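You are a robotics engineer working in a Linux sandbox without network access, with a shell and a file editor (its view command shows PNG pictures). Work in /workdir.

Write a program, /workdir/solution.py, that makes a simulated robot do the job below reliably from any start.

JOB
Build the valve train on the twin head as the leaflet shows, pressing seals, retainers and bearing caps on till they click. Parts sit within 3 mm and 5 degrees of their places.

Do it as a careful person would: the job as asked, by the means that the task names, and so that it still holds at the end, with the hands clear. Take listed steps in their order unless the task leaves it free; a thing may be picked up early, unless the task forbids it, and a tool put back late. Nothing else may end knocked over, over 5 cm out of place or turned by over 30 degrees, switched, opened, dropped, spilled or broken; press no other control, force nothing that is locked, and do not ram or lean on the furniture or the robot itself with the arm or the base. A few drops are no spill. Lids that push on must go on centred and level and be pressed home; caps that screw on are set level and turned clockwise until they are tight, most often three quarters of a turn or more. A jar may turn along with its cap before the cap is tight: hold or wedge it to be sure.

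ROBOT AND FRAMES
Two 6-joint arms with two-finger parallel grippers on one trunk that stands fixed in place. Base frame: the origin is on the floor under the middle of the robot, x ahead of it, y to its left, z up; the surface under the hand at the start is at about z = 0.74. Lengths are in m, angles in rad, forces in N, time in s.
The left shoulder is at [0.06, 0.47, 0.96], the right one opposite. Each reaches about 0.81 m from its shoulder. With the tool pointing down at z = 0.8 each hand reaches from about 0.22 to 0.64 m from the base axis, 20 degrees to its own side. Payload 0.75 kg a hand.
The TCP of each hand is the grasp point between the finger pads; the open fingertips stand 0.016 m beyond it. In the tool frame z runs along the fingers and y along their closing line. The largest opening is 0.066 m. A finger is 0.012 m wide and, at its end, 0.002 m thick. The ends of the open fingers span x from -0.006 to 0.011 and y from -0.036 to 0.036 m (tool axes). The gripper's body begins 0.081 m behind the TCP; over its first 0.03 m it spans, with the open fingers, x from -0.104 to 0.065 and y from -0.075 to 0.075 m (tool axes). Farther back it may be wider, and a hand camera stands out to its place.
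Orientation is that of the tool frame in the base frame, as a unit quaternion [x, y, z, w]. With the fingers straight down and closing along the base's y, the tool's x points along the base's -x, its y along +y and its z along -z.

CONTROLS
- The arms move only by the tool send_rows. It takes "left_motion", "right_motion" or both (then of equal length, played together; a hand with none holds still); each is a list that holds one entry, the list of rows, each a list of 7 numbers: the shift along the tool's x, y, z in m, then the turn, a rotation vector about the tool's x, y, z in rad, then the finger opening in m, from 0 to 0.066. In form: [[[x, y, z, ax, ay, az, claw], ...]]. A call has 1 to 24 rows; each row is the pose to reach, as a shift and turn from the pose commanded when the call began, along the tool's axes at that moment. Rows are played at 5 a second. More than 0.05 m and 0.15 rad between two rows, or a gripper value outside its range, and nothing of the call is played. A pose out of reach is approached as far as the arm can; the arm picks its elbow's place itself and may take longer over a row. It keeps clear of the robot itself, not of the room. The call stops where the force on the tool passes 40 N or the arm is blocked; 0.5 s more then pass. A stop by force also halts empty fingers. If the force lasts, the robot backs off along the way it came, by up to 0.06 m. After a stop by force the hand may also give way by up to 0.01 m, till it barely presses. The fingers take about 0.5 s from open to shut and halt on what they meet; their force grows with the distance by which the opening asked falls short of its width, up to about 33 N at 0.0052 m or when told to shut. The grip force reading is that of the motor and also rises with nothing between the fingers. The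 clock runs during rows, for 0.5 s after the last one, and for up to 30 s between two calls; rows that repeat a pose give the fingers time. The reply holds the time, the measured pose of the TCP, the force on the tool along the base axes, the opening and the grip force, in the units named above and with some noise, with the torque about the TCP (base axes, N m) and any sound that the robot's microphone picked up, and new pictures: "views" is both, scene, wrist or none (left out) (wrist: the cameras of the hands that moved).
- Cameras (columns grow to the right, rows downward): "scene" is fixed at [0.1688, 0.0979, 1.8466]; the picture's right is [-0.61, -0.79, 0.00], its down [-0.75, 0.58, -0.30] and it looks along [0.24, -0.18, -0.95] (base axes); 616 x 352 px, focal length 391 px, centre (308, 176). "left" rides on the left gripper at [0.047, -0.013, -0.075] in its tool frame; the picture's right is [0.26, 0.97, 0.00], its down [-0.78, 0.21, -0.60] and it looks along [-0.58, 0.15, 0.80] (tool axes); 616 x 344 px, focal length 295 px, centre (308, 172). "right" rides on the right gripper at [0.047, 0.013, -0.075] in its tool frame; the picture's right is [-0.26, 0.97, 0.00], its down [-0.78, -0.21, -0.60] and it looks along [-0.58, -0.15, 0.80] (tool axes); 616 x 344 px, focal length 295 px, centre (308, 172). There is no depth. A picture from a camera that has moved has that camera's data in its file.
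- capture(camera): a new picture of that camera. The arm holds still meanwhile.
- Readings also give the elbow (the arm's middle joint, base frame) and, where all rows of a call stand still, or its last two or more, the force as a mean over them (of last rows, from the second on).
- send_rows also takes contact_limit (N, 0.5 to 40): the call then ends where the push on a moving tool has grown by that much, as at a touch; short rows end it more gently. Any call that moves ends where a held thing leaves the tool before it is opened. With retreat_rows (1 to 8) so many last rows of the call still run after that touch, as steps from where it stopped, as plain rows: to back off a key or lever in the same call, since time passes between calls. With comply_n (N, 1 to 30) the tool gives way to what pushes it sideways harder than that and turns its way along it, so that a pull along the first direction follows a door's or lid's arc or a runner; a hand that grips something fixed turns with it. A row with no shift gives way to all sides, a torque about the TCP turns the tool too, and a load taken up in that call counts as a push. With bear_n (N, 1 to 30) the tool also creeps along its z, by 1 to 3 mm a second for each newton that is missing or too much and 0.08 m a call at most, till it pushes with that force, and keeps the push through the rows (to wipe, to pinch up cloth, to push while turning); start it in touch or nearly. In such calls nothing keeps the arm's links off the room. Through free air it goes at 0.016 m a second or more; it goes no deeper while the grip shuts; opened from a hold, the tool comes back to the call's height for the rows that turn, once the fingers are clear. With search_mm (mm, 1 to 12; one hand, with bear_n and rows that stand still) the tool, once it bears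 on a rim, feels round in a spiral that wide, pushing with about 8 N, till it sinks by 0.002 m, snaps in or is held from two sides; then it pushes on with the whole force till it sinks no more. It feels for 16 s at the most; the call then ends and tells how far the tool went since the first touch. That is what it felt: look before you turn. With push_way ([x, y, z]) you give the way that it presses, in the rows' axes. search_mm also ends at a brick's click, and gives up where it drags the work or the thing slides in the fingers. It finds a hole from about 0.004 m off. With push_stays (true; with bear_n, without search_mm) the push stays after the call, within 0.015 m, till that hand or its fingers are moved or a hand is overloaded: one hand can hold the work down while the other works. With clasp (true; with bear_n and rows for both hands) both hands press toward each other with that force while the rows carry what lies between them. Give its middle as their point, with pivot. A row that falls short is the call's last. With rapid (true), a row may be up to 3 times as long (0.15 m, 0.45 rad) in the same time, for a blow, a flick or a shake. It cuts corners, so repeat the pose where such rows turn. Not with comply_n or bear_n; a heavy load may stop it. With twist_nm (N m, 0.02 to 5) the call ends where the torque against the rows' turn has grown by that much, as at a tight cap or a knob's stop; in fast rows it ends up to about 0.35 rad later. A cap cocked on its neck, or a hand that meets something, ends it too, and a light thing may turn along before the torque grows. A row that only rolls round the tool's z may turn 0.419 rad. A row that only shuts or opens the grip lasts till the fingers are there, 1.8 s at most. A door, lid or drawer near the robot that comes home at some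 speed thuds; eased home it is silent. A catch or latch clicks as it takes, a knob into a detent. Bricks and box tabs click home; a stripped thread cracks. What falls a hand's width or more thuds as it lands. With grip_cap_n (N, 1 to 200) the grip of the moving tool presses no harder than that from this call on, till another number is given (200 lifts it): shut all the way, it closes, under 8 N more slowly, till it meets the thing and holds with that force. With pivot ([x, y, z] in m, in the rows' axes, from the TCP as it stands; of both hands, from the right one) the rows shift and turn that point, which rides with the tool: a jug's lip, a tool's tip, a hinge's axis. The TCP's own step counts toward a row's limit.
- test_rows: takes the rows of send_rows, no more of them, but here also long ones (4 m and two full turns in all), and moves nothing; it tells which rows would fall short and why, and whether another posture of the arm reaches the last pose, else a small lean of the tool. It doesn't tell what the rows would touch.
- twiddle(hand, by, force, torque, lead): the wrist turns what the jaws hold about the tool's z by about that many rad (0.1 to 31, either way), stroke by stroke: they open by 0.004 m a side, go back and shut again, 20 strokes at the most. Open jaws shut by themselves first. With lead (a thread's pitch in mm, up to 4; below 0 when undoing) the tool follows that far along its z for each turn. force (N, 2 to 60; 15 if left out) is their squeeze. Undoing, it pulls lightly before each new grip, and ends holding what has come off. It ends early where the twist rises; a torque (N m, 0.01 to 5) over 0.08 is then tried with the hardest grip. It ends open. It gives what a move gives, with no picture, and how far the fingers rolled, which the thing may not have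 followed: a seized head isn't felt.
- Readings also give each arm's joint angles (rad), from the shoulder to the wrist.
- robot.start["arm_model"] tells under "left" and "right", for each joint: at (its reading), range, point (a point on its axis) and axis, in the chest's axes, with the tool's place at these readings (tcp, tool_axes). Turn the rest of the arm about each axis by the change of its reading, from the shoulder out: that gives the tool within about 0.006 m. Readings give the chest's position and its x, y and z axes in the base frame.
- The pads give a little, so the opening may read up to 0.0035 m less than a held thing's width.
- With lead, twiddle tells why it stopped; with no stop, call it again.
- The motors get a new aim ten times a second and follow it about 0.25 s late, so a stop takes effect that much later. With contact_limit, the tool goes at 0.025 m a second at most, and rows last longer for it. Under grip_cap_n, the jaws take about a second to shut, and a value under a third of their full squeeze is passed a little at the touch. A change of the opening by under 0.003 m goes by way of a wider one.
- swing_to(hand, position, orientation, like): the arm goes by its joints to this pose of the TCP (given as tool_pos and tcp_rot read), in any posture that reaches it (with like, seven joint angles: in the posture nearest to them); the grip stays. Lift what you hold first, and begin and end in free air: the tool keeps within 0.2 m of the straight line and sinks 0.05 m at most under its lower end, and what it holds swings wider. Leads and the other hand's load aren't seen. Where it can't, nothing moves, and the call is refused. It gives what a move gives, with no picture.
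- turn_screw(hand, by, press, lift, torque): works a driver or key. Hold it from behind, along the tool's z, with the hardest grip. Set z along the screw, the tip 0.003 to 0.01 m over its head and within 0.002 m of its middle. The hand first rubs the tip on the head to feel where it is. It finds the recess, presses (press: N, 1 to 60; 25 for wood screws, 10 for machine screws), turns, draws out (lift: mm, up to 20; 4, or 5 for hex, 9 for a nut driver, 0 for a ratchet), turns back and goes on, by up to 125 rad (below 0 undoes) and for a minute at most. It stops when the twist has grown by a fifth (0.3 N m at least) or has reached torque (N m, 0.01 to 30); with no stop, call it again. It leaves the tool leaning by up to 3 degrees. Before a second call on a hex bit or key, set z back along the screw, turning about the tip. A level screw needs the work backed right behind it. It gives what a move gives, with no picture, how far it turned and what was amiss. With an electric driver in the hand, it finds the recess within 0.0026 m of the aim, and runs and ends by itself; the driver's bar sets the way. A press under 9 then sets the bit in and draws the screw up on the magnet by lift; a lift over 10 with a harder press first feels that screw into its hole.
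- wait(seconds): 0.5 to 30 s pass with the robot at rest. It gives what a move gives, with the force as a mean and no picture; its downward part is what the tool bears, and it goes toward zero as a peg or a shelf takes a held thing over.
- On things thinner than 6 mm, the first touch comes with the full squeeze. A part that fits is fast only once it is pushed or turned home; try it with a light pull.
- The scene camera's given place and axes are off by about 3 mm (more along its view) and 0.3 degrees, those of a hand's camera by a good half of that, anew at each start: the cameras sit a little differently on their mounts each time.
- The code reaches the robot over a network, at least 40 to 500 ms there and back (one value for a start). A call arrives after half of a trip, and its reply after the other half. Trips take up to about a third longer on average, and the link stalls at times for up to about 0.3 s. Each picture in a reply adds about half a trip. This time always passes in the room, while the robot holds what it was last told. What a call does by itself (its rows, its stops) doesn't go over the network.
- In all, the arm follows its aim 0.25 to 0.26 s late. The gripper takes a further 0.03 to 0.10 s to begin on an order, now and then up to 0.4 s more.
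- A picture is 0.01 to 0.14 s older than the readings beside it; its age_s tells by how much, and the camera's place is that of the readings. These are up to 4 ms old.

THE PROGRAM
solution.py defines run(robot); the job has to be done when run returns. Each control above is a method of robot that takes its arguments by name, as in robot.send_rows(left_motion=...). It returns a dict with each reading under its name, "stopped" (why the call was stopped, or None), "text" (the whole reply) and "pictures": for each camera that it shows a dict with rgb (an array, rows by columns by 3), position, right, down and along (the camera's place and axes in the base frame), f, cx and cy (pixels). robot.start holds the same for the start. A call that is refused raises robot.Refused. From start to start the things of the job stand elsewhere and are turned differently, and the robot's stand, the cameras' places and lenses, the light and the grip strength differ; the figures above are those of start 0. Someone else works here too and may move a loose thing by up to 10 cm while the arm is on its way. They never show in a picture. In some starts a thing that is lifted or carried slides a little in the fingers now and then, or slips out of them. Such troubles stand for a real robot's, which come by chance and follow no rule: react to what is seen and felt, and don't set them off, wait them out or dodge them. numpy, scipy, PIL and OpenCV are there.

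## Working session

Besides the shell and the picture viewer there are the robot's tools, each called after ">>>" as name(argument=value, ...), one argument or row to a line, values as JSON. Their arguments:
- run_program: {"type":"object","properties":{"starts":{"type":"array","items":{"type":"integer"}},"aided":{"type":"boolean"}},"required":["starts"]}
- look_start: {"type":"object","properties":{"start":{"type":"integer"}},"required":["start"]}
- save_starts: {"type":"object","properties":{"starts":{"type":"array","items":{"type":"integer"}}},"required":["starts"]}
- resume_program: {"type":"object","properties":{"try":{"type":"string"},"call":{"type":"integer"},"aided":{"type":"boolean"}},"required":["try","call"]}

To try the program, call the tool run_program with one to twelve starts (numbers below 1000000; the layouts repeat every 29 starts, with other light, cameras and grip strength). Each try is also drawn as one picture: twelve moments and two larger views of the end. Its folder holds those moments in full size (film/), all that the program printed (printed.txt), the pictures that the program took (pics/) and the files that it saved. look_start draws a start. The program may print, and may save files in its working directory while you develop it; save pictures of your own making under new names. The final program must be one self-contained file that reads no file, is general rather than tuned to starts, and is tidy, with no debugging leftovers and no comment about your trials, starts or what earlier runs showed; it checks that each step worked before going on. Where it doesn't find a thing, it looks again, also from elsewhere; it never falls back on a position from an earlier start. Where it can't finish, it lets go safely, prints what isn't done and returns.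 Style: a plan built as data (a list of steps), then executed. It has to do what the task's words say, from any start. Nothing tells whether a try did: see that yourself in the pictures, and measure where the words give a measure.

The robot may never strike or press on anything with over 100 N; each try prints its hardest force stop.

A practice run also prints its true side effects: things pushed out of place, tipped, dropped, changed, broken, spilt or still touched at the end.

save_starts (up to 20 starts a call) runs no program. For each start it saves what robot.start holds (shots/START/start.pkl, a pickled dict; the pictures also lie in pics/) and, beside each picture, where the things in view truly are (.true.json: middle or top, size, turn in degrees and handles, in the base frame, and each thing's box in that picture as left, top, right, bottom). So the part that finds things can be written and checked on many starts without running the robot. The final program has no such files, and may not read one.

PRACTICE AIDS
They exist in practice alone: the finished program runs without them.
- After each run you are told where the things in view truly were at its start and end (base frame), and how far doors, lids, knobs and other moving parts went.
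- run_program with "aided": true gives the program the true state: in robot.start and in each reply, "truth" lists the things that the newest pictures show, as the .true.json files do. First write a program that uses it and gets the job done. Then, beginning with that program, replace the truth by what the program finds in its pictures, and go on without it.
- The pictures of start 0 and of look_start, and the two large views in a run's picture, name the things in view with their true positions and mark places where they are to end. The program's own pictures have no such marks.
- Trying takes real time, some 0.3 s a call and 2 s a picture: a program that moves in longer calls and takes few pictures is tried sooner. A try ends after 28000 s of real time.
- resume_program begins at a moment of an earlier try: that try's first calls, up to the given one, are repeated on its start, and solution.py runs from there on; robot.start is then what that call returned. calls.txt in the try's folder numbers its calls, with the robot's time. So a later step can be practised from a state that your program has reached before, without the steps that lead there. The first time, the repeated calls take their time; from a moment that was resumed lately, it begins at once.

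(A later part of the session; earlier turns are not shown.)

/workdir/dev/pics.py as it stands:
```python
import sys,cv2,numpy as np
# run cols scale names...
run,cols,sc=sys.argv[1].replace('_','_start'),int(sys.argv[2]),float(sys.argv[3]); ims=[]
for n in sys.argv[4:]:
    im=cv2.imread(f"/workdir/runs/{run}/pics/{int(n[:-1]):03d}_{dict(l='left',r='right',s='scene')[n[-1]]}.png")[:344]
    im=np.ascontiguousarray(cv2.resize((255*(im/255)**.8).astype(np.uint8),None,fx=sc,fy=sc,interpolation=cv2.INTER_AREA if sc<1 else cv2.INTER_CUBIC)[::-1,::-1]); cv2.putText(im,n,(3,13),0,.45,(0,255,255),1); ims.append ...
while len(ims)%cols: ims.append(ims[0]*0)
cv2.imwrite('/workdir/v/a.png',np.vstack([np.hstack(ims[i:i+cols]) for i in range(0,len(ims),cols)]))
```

```bash
cd /workdir; ls runs/023_start110/pics | grep png | tr '\n' ' ' | sed 's/_right.png/r/g; s/_left.png/l/g; s/_scene.png/s/g'
```

```text
000l 000r 000s 003l 003r 004l 004r 006l 006r 008l 008r 009l 009r 011l 011r 012l 012r 013l 013r 015l 015r 016l 016r 017l 017r 021r 023r 030r 038r 040r 046r 047r 067r 068r 074r 075r 095l 097l 102l 104l 124l 125l 132l 133l 149l 150l 156l 157l 167l 178l 179l 180l 186l 187l 198l 210l 211l 212l 218l 226r 227r 235r 236r 245r 259r 261l 262l 269l 277r 278r 283r 284r 293r 304r 305r 306r 313r 314r 334r 335r 341r 342r 361l 362l 363l 369l 370l 380l 381l 386l 388l 399r 400r 401r 408r 409r 414r 424r 425r 427r 436r 438r 440r 443l 444l 449l 450l 459l 461r 463r 469r 470r 482r 484l 485l 491l 498r 499r 505r 506r 519r 521l 522l 523l 525l 528l 528r 529l 529r 530l 530r 531l 531r 532l 532r 533l 533r 534l 534r 535l 535r 536l 536r 537l 537r 538l 538r 540r 543l 545r 546r 548r 550r 551r 553r 554r 556l 558r 559r 560r 563r 565r 566r 568r 569r 571r 572r 574r 580r 586r 588r 589r 591r 593r 594r 596r 597r 599r 600r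 602l 605l 605r 606l 606r 607l 607r 608l 608r 609l 609r 610l 610r 611l 611r 612l 612r 613l 613r 614l 614r 615l 615r 617r 619r 620r 622r 623r 624r 626r 627r 628r 630l 632r 634r 635r 637r 639l 642r 645l 645r 646l 646r 647l 647r 648l 648r 649l 649r 650l 650r 651l 651r 652l 652r 653l 653r 654l 654r 655l 655r 657r 660r 662r 663r 664r 665r 666r 668l 671r 673l 676r 678l 679l 680l 681l 682l 683l 686r 688l 688r 689l 689r 690l 690r 691l 691r 692l 692r 693l 693r 694l 694r 696l 696r 697l 697r 698l 698r 699l 699r 702r 703r 705l 706l 708r 710l 711l 714r 716l 
```

```bash
cd /workdir; export OMP_NUM_THREADS=1; python dev/pics.py 023_110 3 1 425r 427r 436r 438r 440r 443l 444l 449l 450l 459l 461r 463r 469r 470r 482r 484l 485l 491l; sed -n 425,500p runs/023_start110/calls.txt | tr '\n' ';'
```

```text
425 805.4 s send_rows;426 806.9 s send_rows;427 808.3 s send_rows;428 809.7 s send_rows;429 811.1 s send_rows;430 812.0 s send_rows;431 813.2 s send_rows;432 814.5 s send_rows;433 816.4 s send_rows;434 821.9 s send_rows;435 825.9 s send_rows;436 827.8 s send_rows;437 829.1 s send_rows;438 830.5 s send_rows;439 832.3 s send_rows;440 834.1 s send_rows;441 839.3 s send_rows;442 841.0 s send_rows;443 842.2 s send_rows;444 843.3 s send_rows;445 844.6 s send_rows;446 846.2 s send_rows;447 853.0 s send_rows;448 856.6 s send_rows;449 858.4 s send_rows;450 859.8 s send_rows;451 861.1 s send_rows;452 862.5 s send_rows;453 863.9 s send_rows;454 865.7 s send_rows;455 868.2 s send_rows;456 870.1 s send_rows;457 871.7 s send_rows;458 873.0 s send_rows;459 874.4 s send_rows;460 875.8 s send_rows;461 877.1 s send_rows;462 878.5 s send_rows;463 879.8 s send_rows;464 881.2 s send_rows;465 882.1 s send_rows;466 883.5 s send_rows;467 884.9 s send_rows;468 886.6 s send_rows;469 892.0 s send_rows;470 895.6 s send_rows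;471 899.1 s send_rows;472 905.6 s send_rows;473 912.5 s send_rows;474 915.7 s send_rows;475 921.8 s send_rows;476 924.0 s send_rows;477 926.7 s send_rows;478 931.7 s send_rows;479 933.9 s send_rows;480 937.4 s send_rows;481 939.6 s send_rows;482 942.0 s send_rows;483 944.5 s send_rows;484 946.3 s send_rows;485 948.5 s send_rows;486 950.4 s send_rows;487 955.0 s send_rows;488 974.6 s send_rows;489 978.1 s send_rows;490 982.3 s send_rows;491 987.3 s send_rows;492 992.3 s send_rows;493 999.4 s send_rows;494 1006.8 s send_rows;495 1008.8 s send_rows;496 1022.8 s send_rows;497 1025.4 s send_rows;498 1032.0 s send_rows;499 1038.1 s send_rows;500 1051.2 s send_rows;
```

View /workdir/v/a.png

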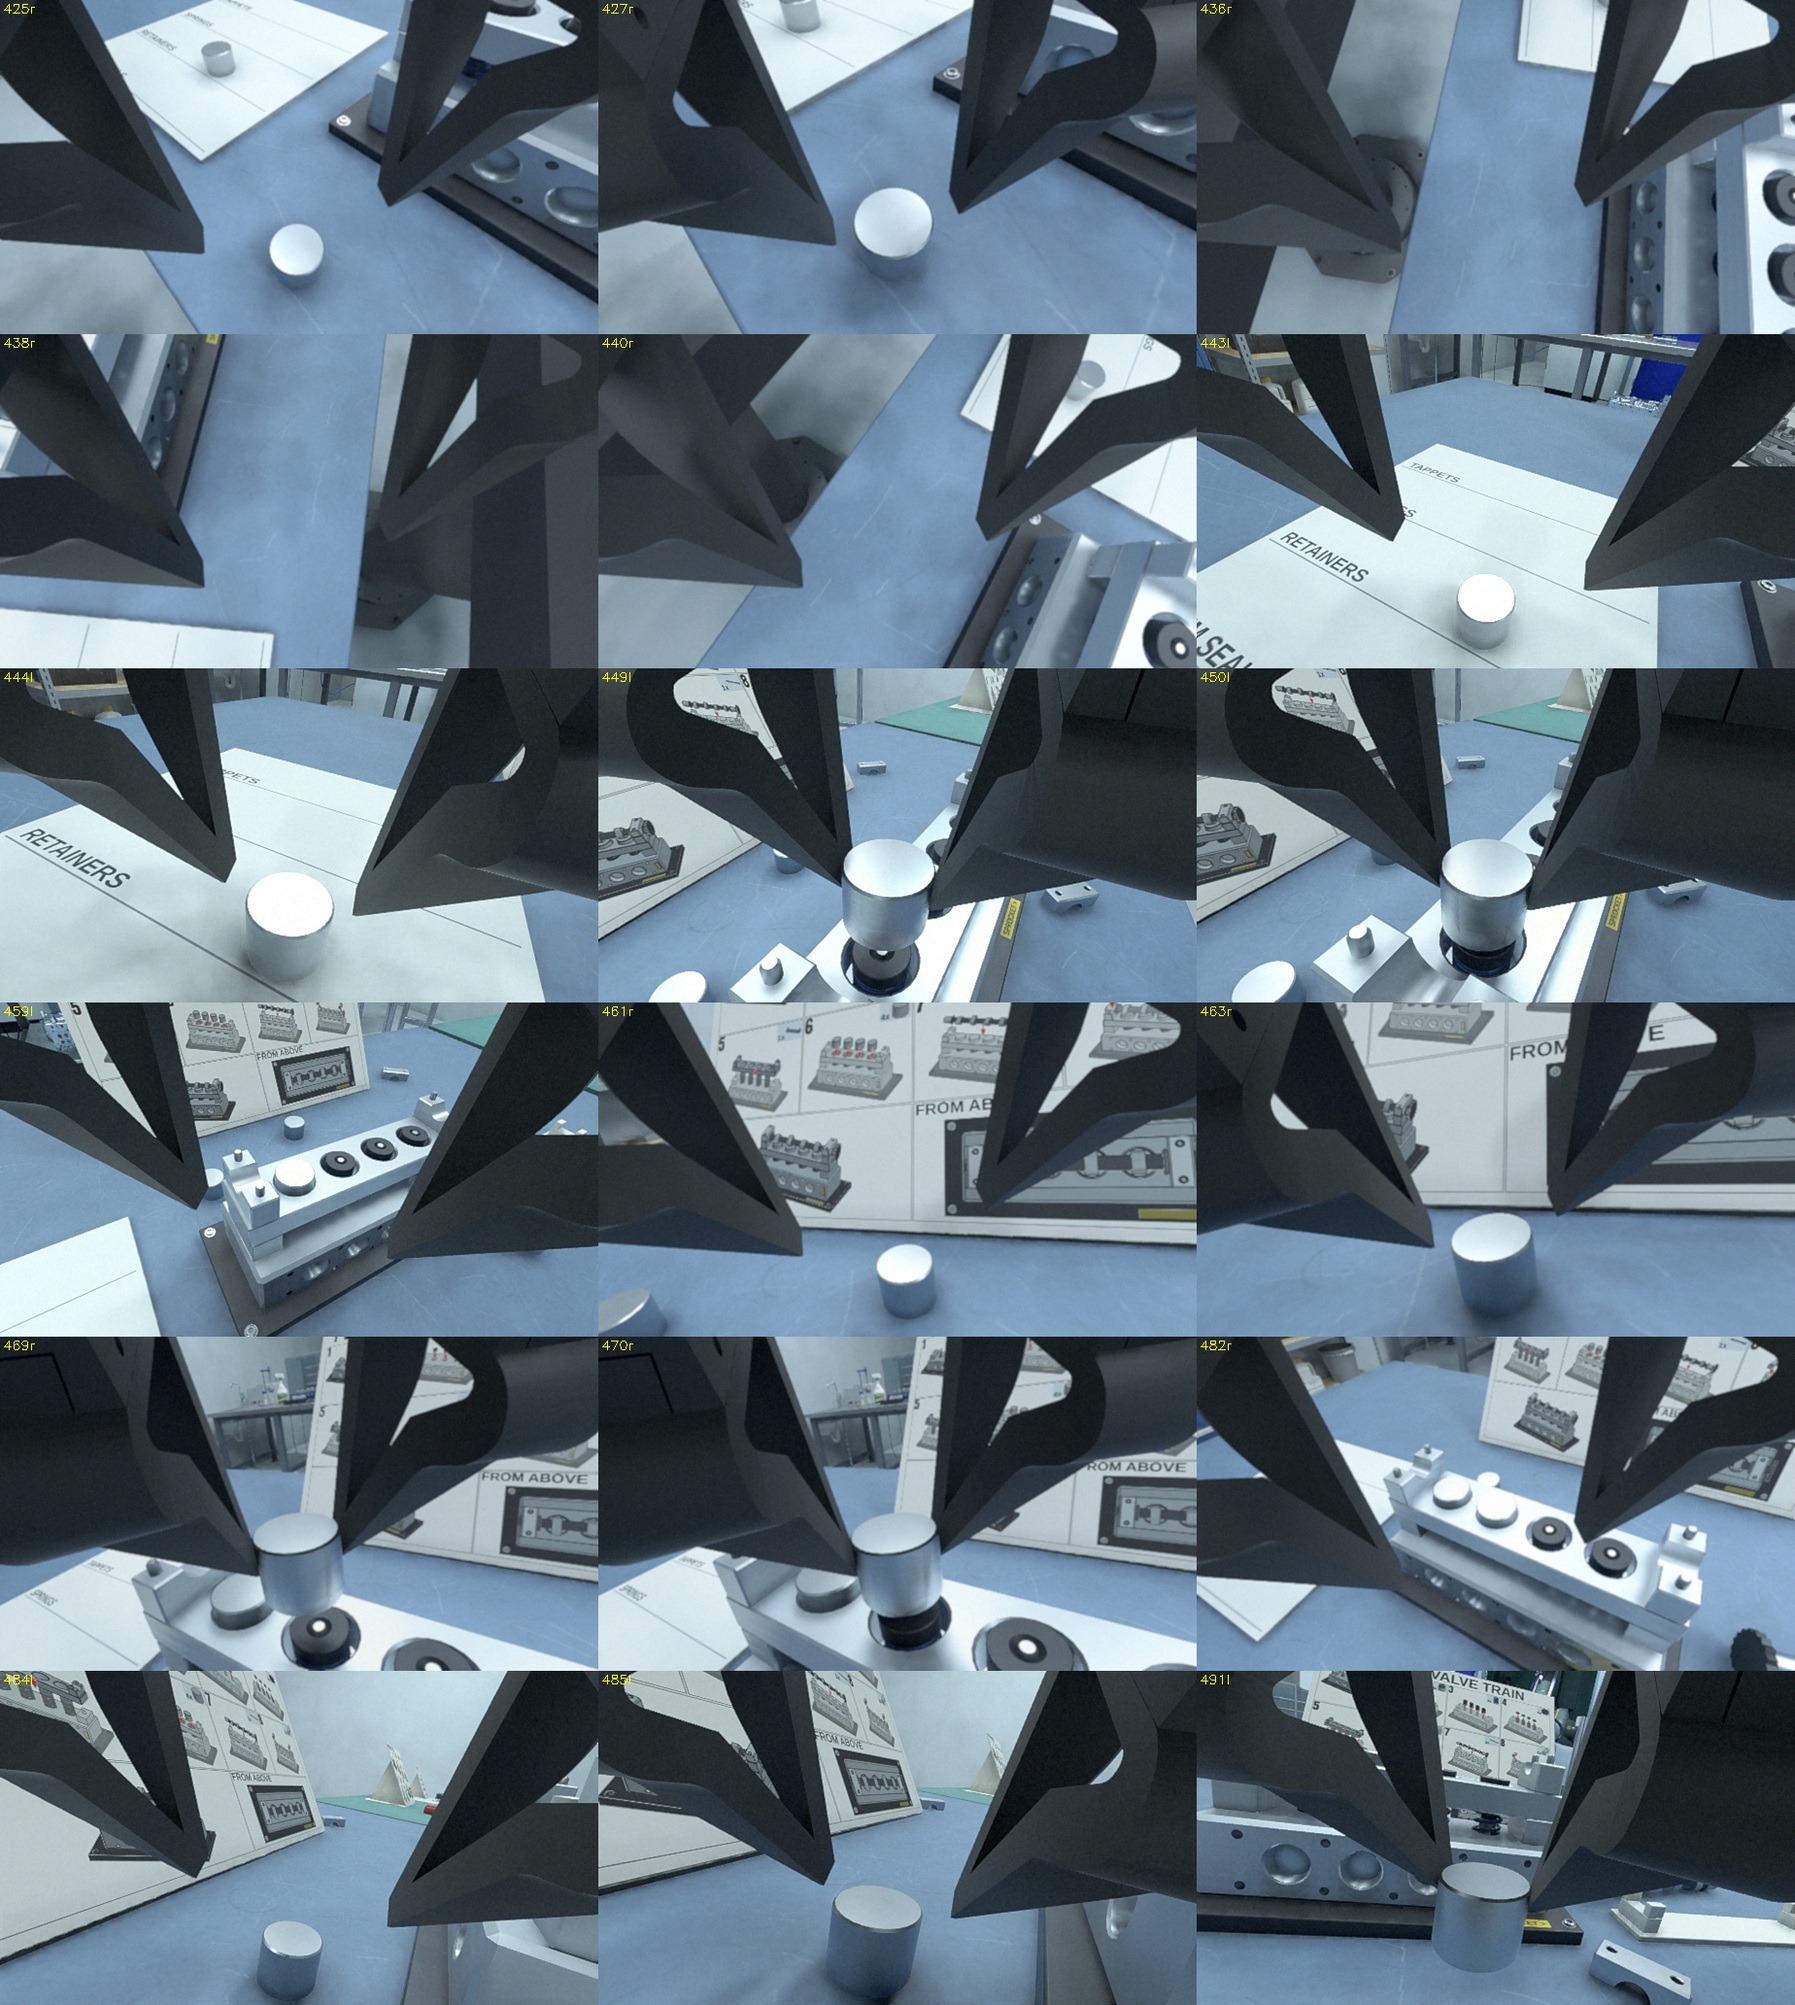

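```bash
cd /workdir; ls runs/023_start110/film; cat runs/023_start110/pics/436_right.json | head -40; ls -la runs/023_start110/pics/436_right.png
```

```text
00_0s.png
01_77s.png
02_116s.png
03_185s.png
04_285s.png
05_437s.png
06_600s.png
07_828s.png
08_1032s.png
09_1279s.png
10_1519s.png
11_1798s.png
{"position": [0.3004, -0.0371, 0.9806], "right": [-0.9869, -0.1548, -0.047], "down": [-0.1616, 0.956, 0.245], "along": [0.007, 0.2494, -0.9684], "f": 295.4, "cx": 308.0, "cy": 172.0, "age_s": 0.03}-rw-r--r-- 1 agent agent 281094 Jan  1  1970 runs/023_start110/pics/436_right.png
```

View /workdir/runs/023_start110/film.png

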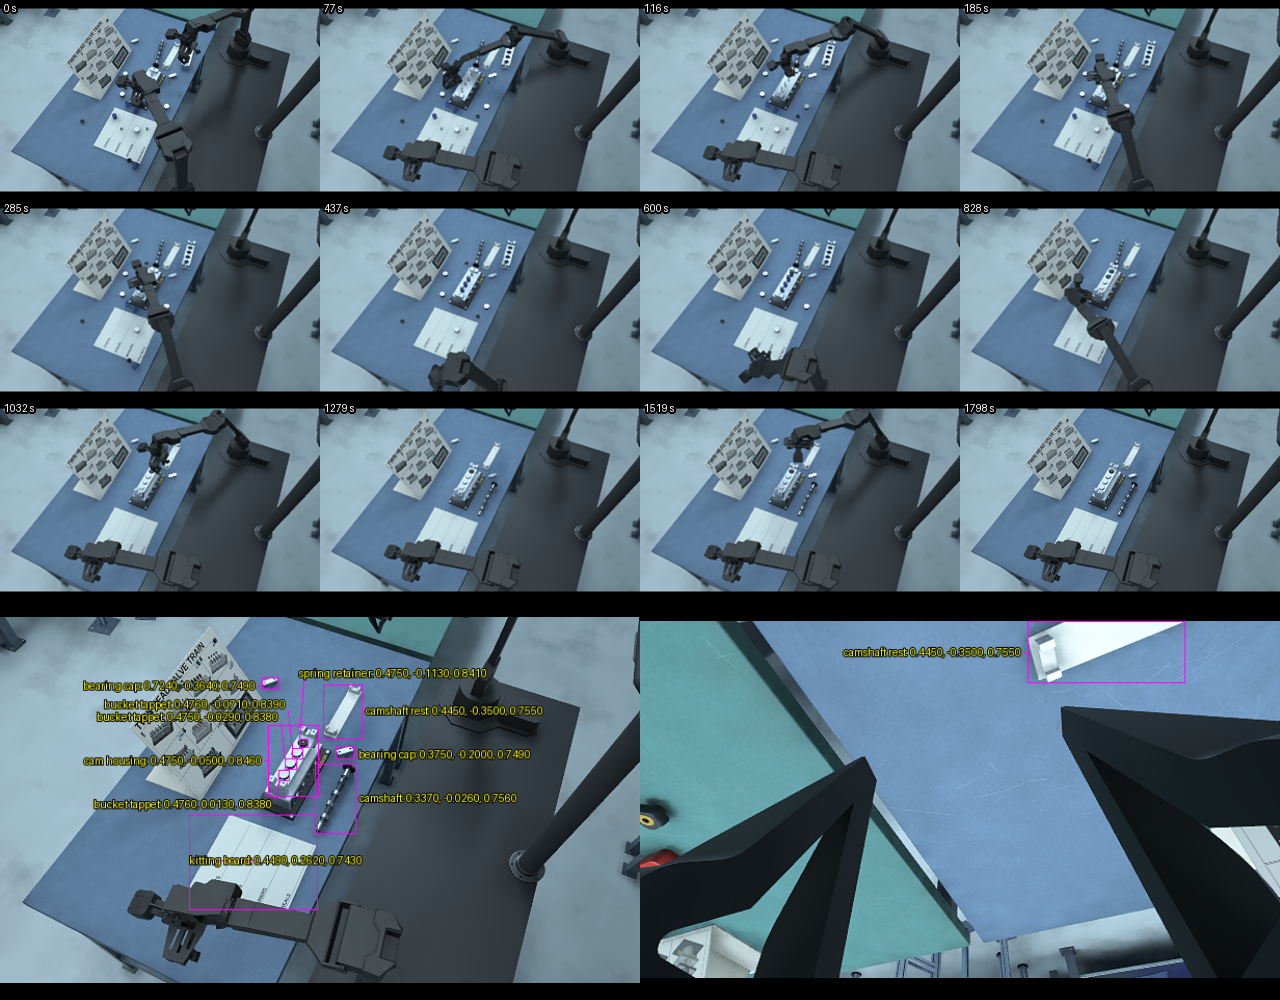

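```bash
cd /workdir; export OMP_NUM_THREADS=1; python dev/pics.py 023_110 4 0.75 528l 529l 530l 531l 532l 533l 534l 535l 536l 537l 538l 605l 528r 529r 530r 531r 532r 533r 534r 535r 536r 537r 538r 605r
```

```text
(no output)
```

View /workdir/v/a.png

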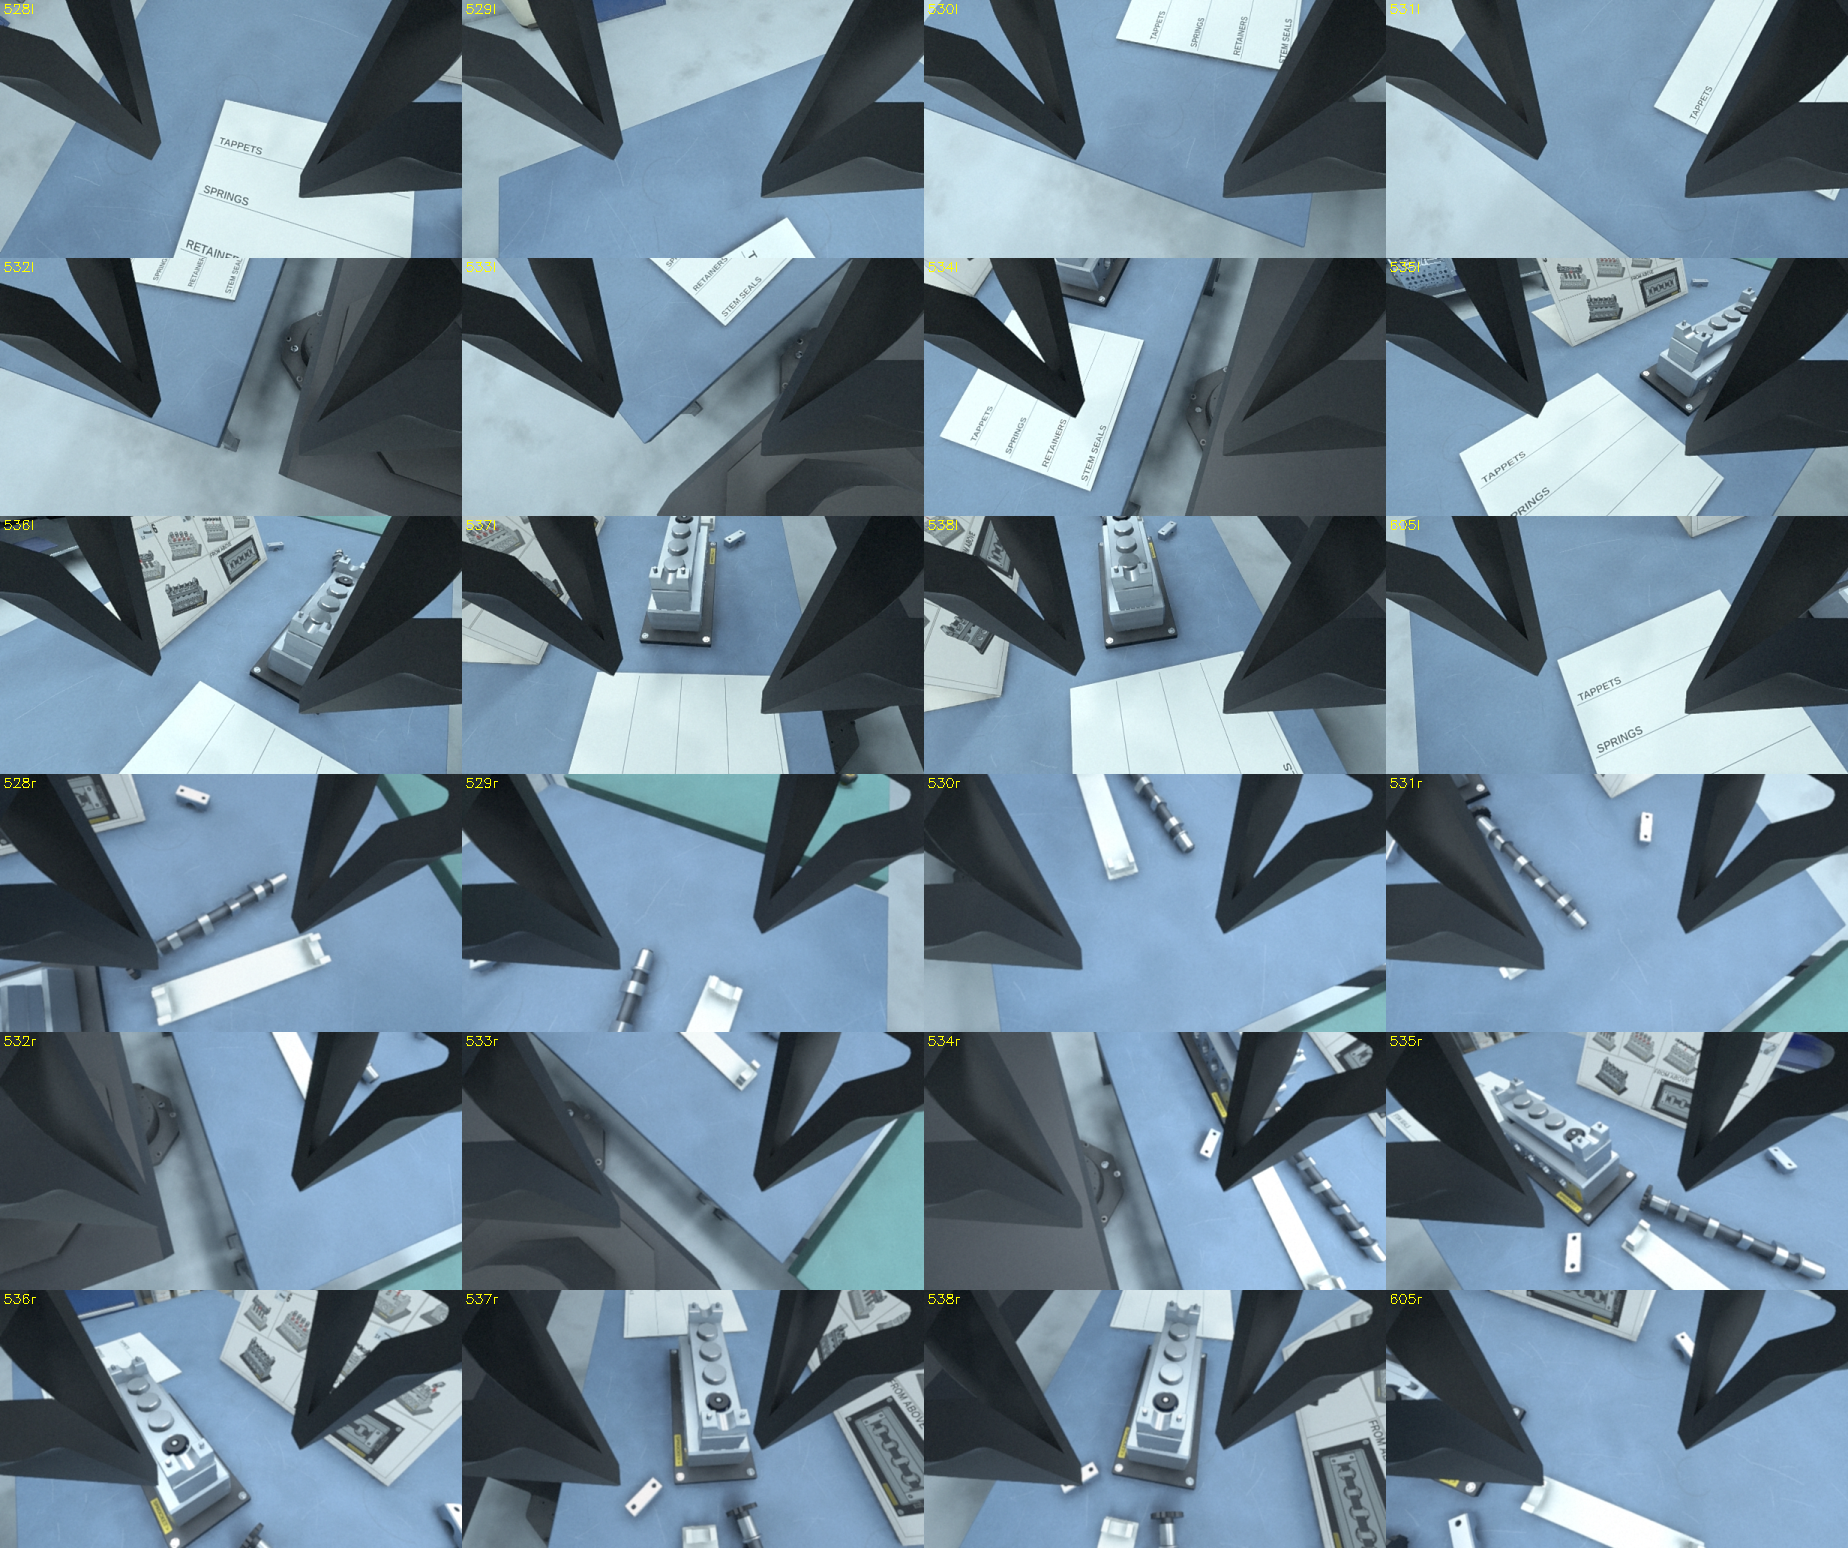

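```bash
cd /workdir; cat > dev/ends.py <<'E'
import sys,glob,cv2,numpy as np
ims=[]
for d in sorted(glob.glob(f'/workdir/runs/{sys.argv[1]}_start*')):
    f=sorted(glob.glob(d+'/film/*.png'))[-1]
    im=cv2.imread(f); h,w=im.shape[:2]
    im=im[int(h*.08):int(h*.72),int(w*.25):int(w*.68)]
    im=cv2.resize(im,(460,int(460*im.shape[0]/im.shape[1])),interpolation=cv2.INTER_CUBIC)
    cv2.putText(im,d.split('start')[1],(3,15),0,.6,(0,255,255),2); ims.append(im)
while len(ims)%4: ims.append(ims[0]*0)
cv2.imwrite('/workdir/v/a.png',np.vstack([np.hstack(ims[i:i+4]) for i in range(0,len(ims),4)]))
print(h,w)
E
python dev/ends.py 023; for s in 103 104 105 106 107 108 109 111 112 113 114; do echo $s $(grep -c Done: runs/023_start$s/printed.txt) $(tail -1 runs/023_start$s/calls.txt); done
```

```text
400 640
103 7 519 937.6 s send_rows
104 7 538 965.7 s send_rows
105 7 625 1190.9 s send_rows
106 7 520 920.0 s send_rows
107 7 577 995.0 s send_rows
108 7 588 1026.8 s send_rows
109 7 532 1043.2 s send_rows
111 7 501 851.2 s send_rows
112 7 619 1023.1 s send_rows
113 7 498 859.3 s send_rows
114 7 572 1215.5 s send_rows
```

View /workdir/v/a.png

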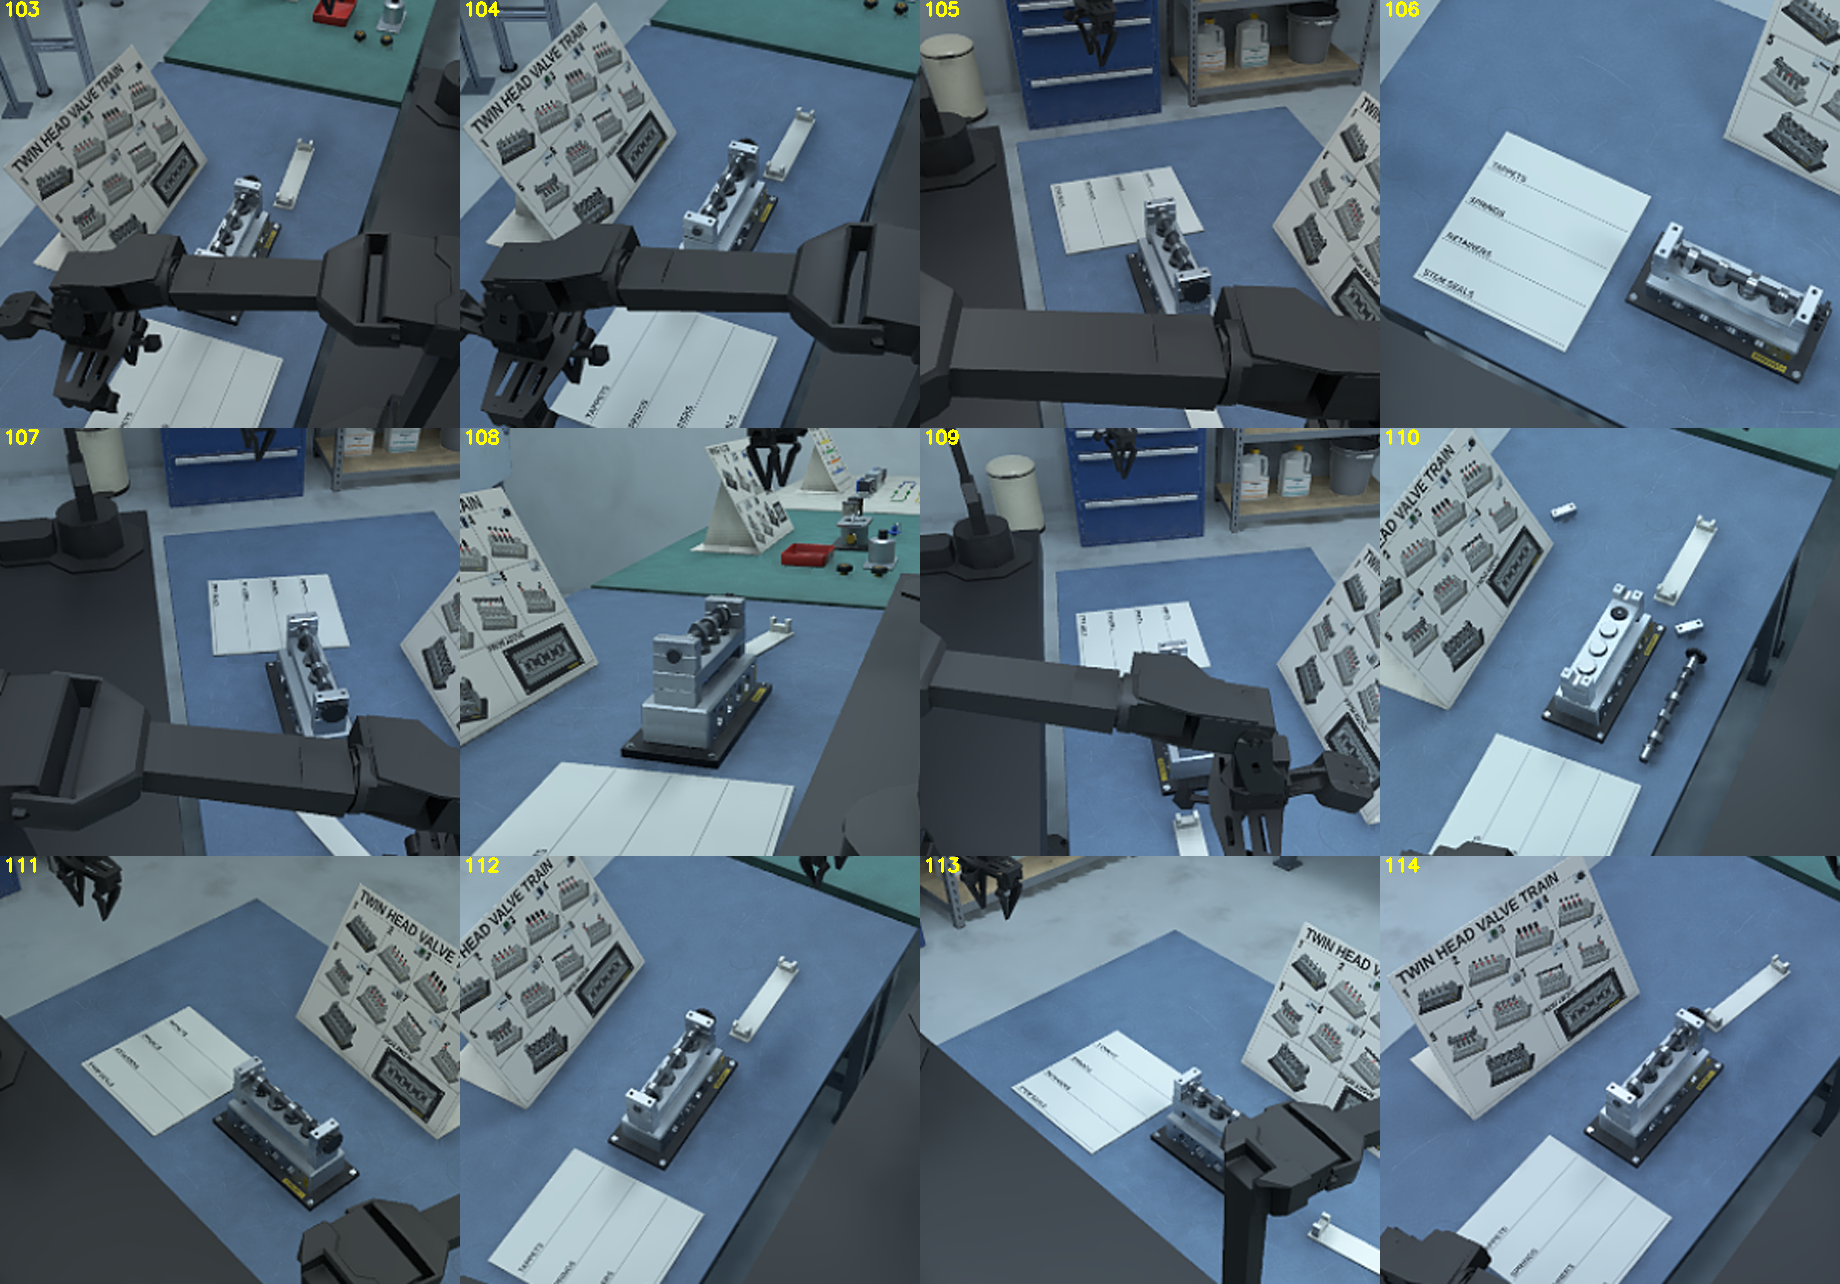

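```bash
cd /workdir; export OMP_NUM_THREADS=1; L=$(ls runs/023_start109/pics | grep png | tail -9 | sed 's/_right.png/r/g; s/_left.png/l/g; s/_scene.png/s/g' | tr '\n' ' '); echo $L; python dev/pics.py 023_109 3 1 $L; ls runs/023_start109/film
```

```text
542r 543r 544r 549r 550r 565r 566r 571r 572r
00_0s.png
01_36s.png
02_98s.png
03_125s.png
04_179s.png
05_246s.png
06_340s.png
07_468s.png
08_647s.png
09_761s.png
10_897s.png
11_1043s.png
```

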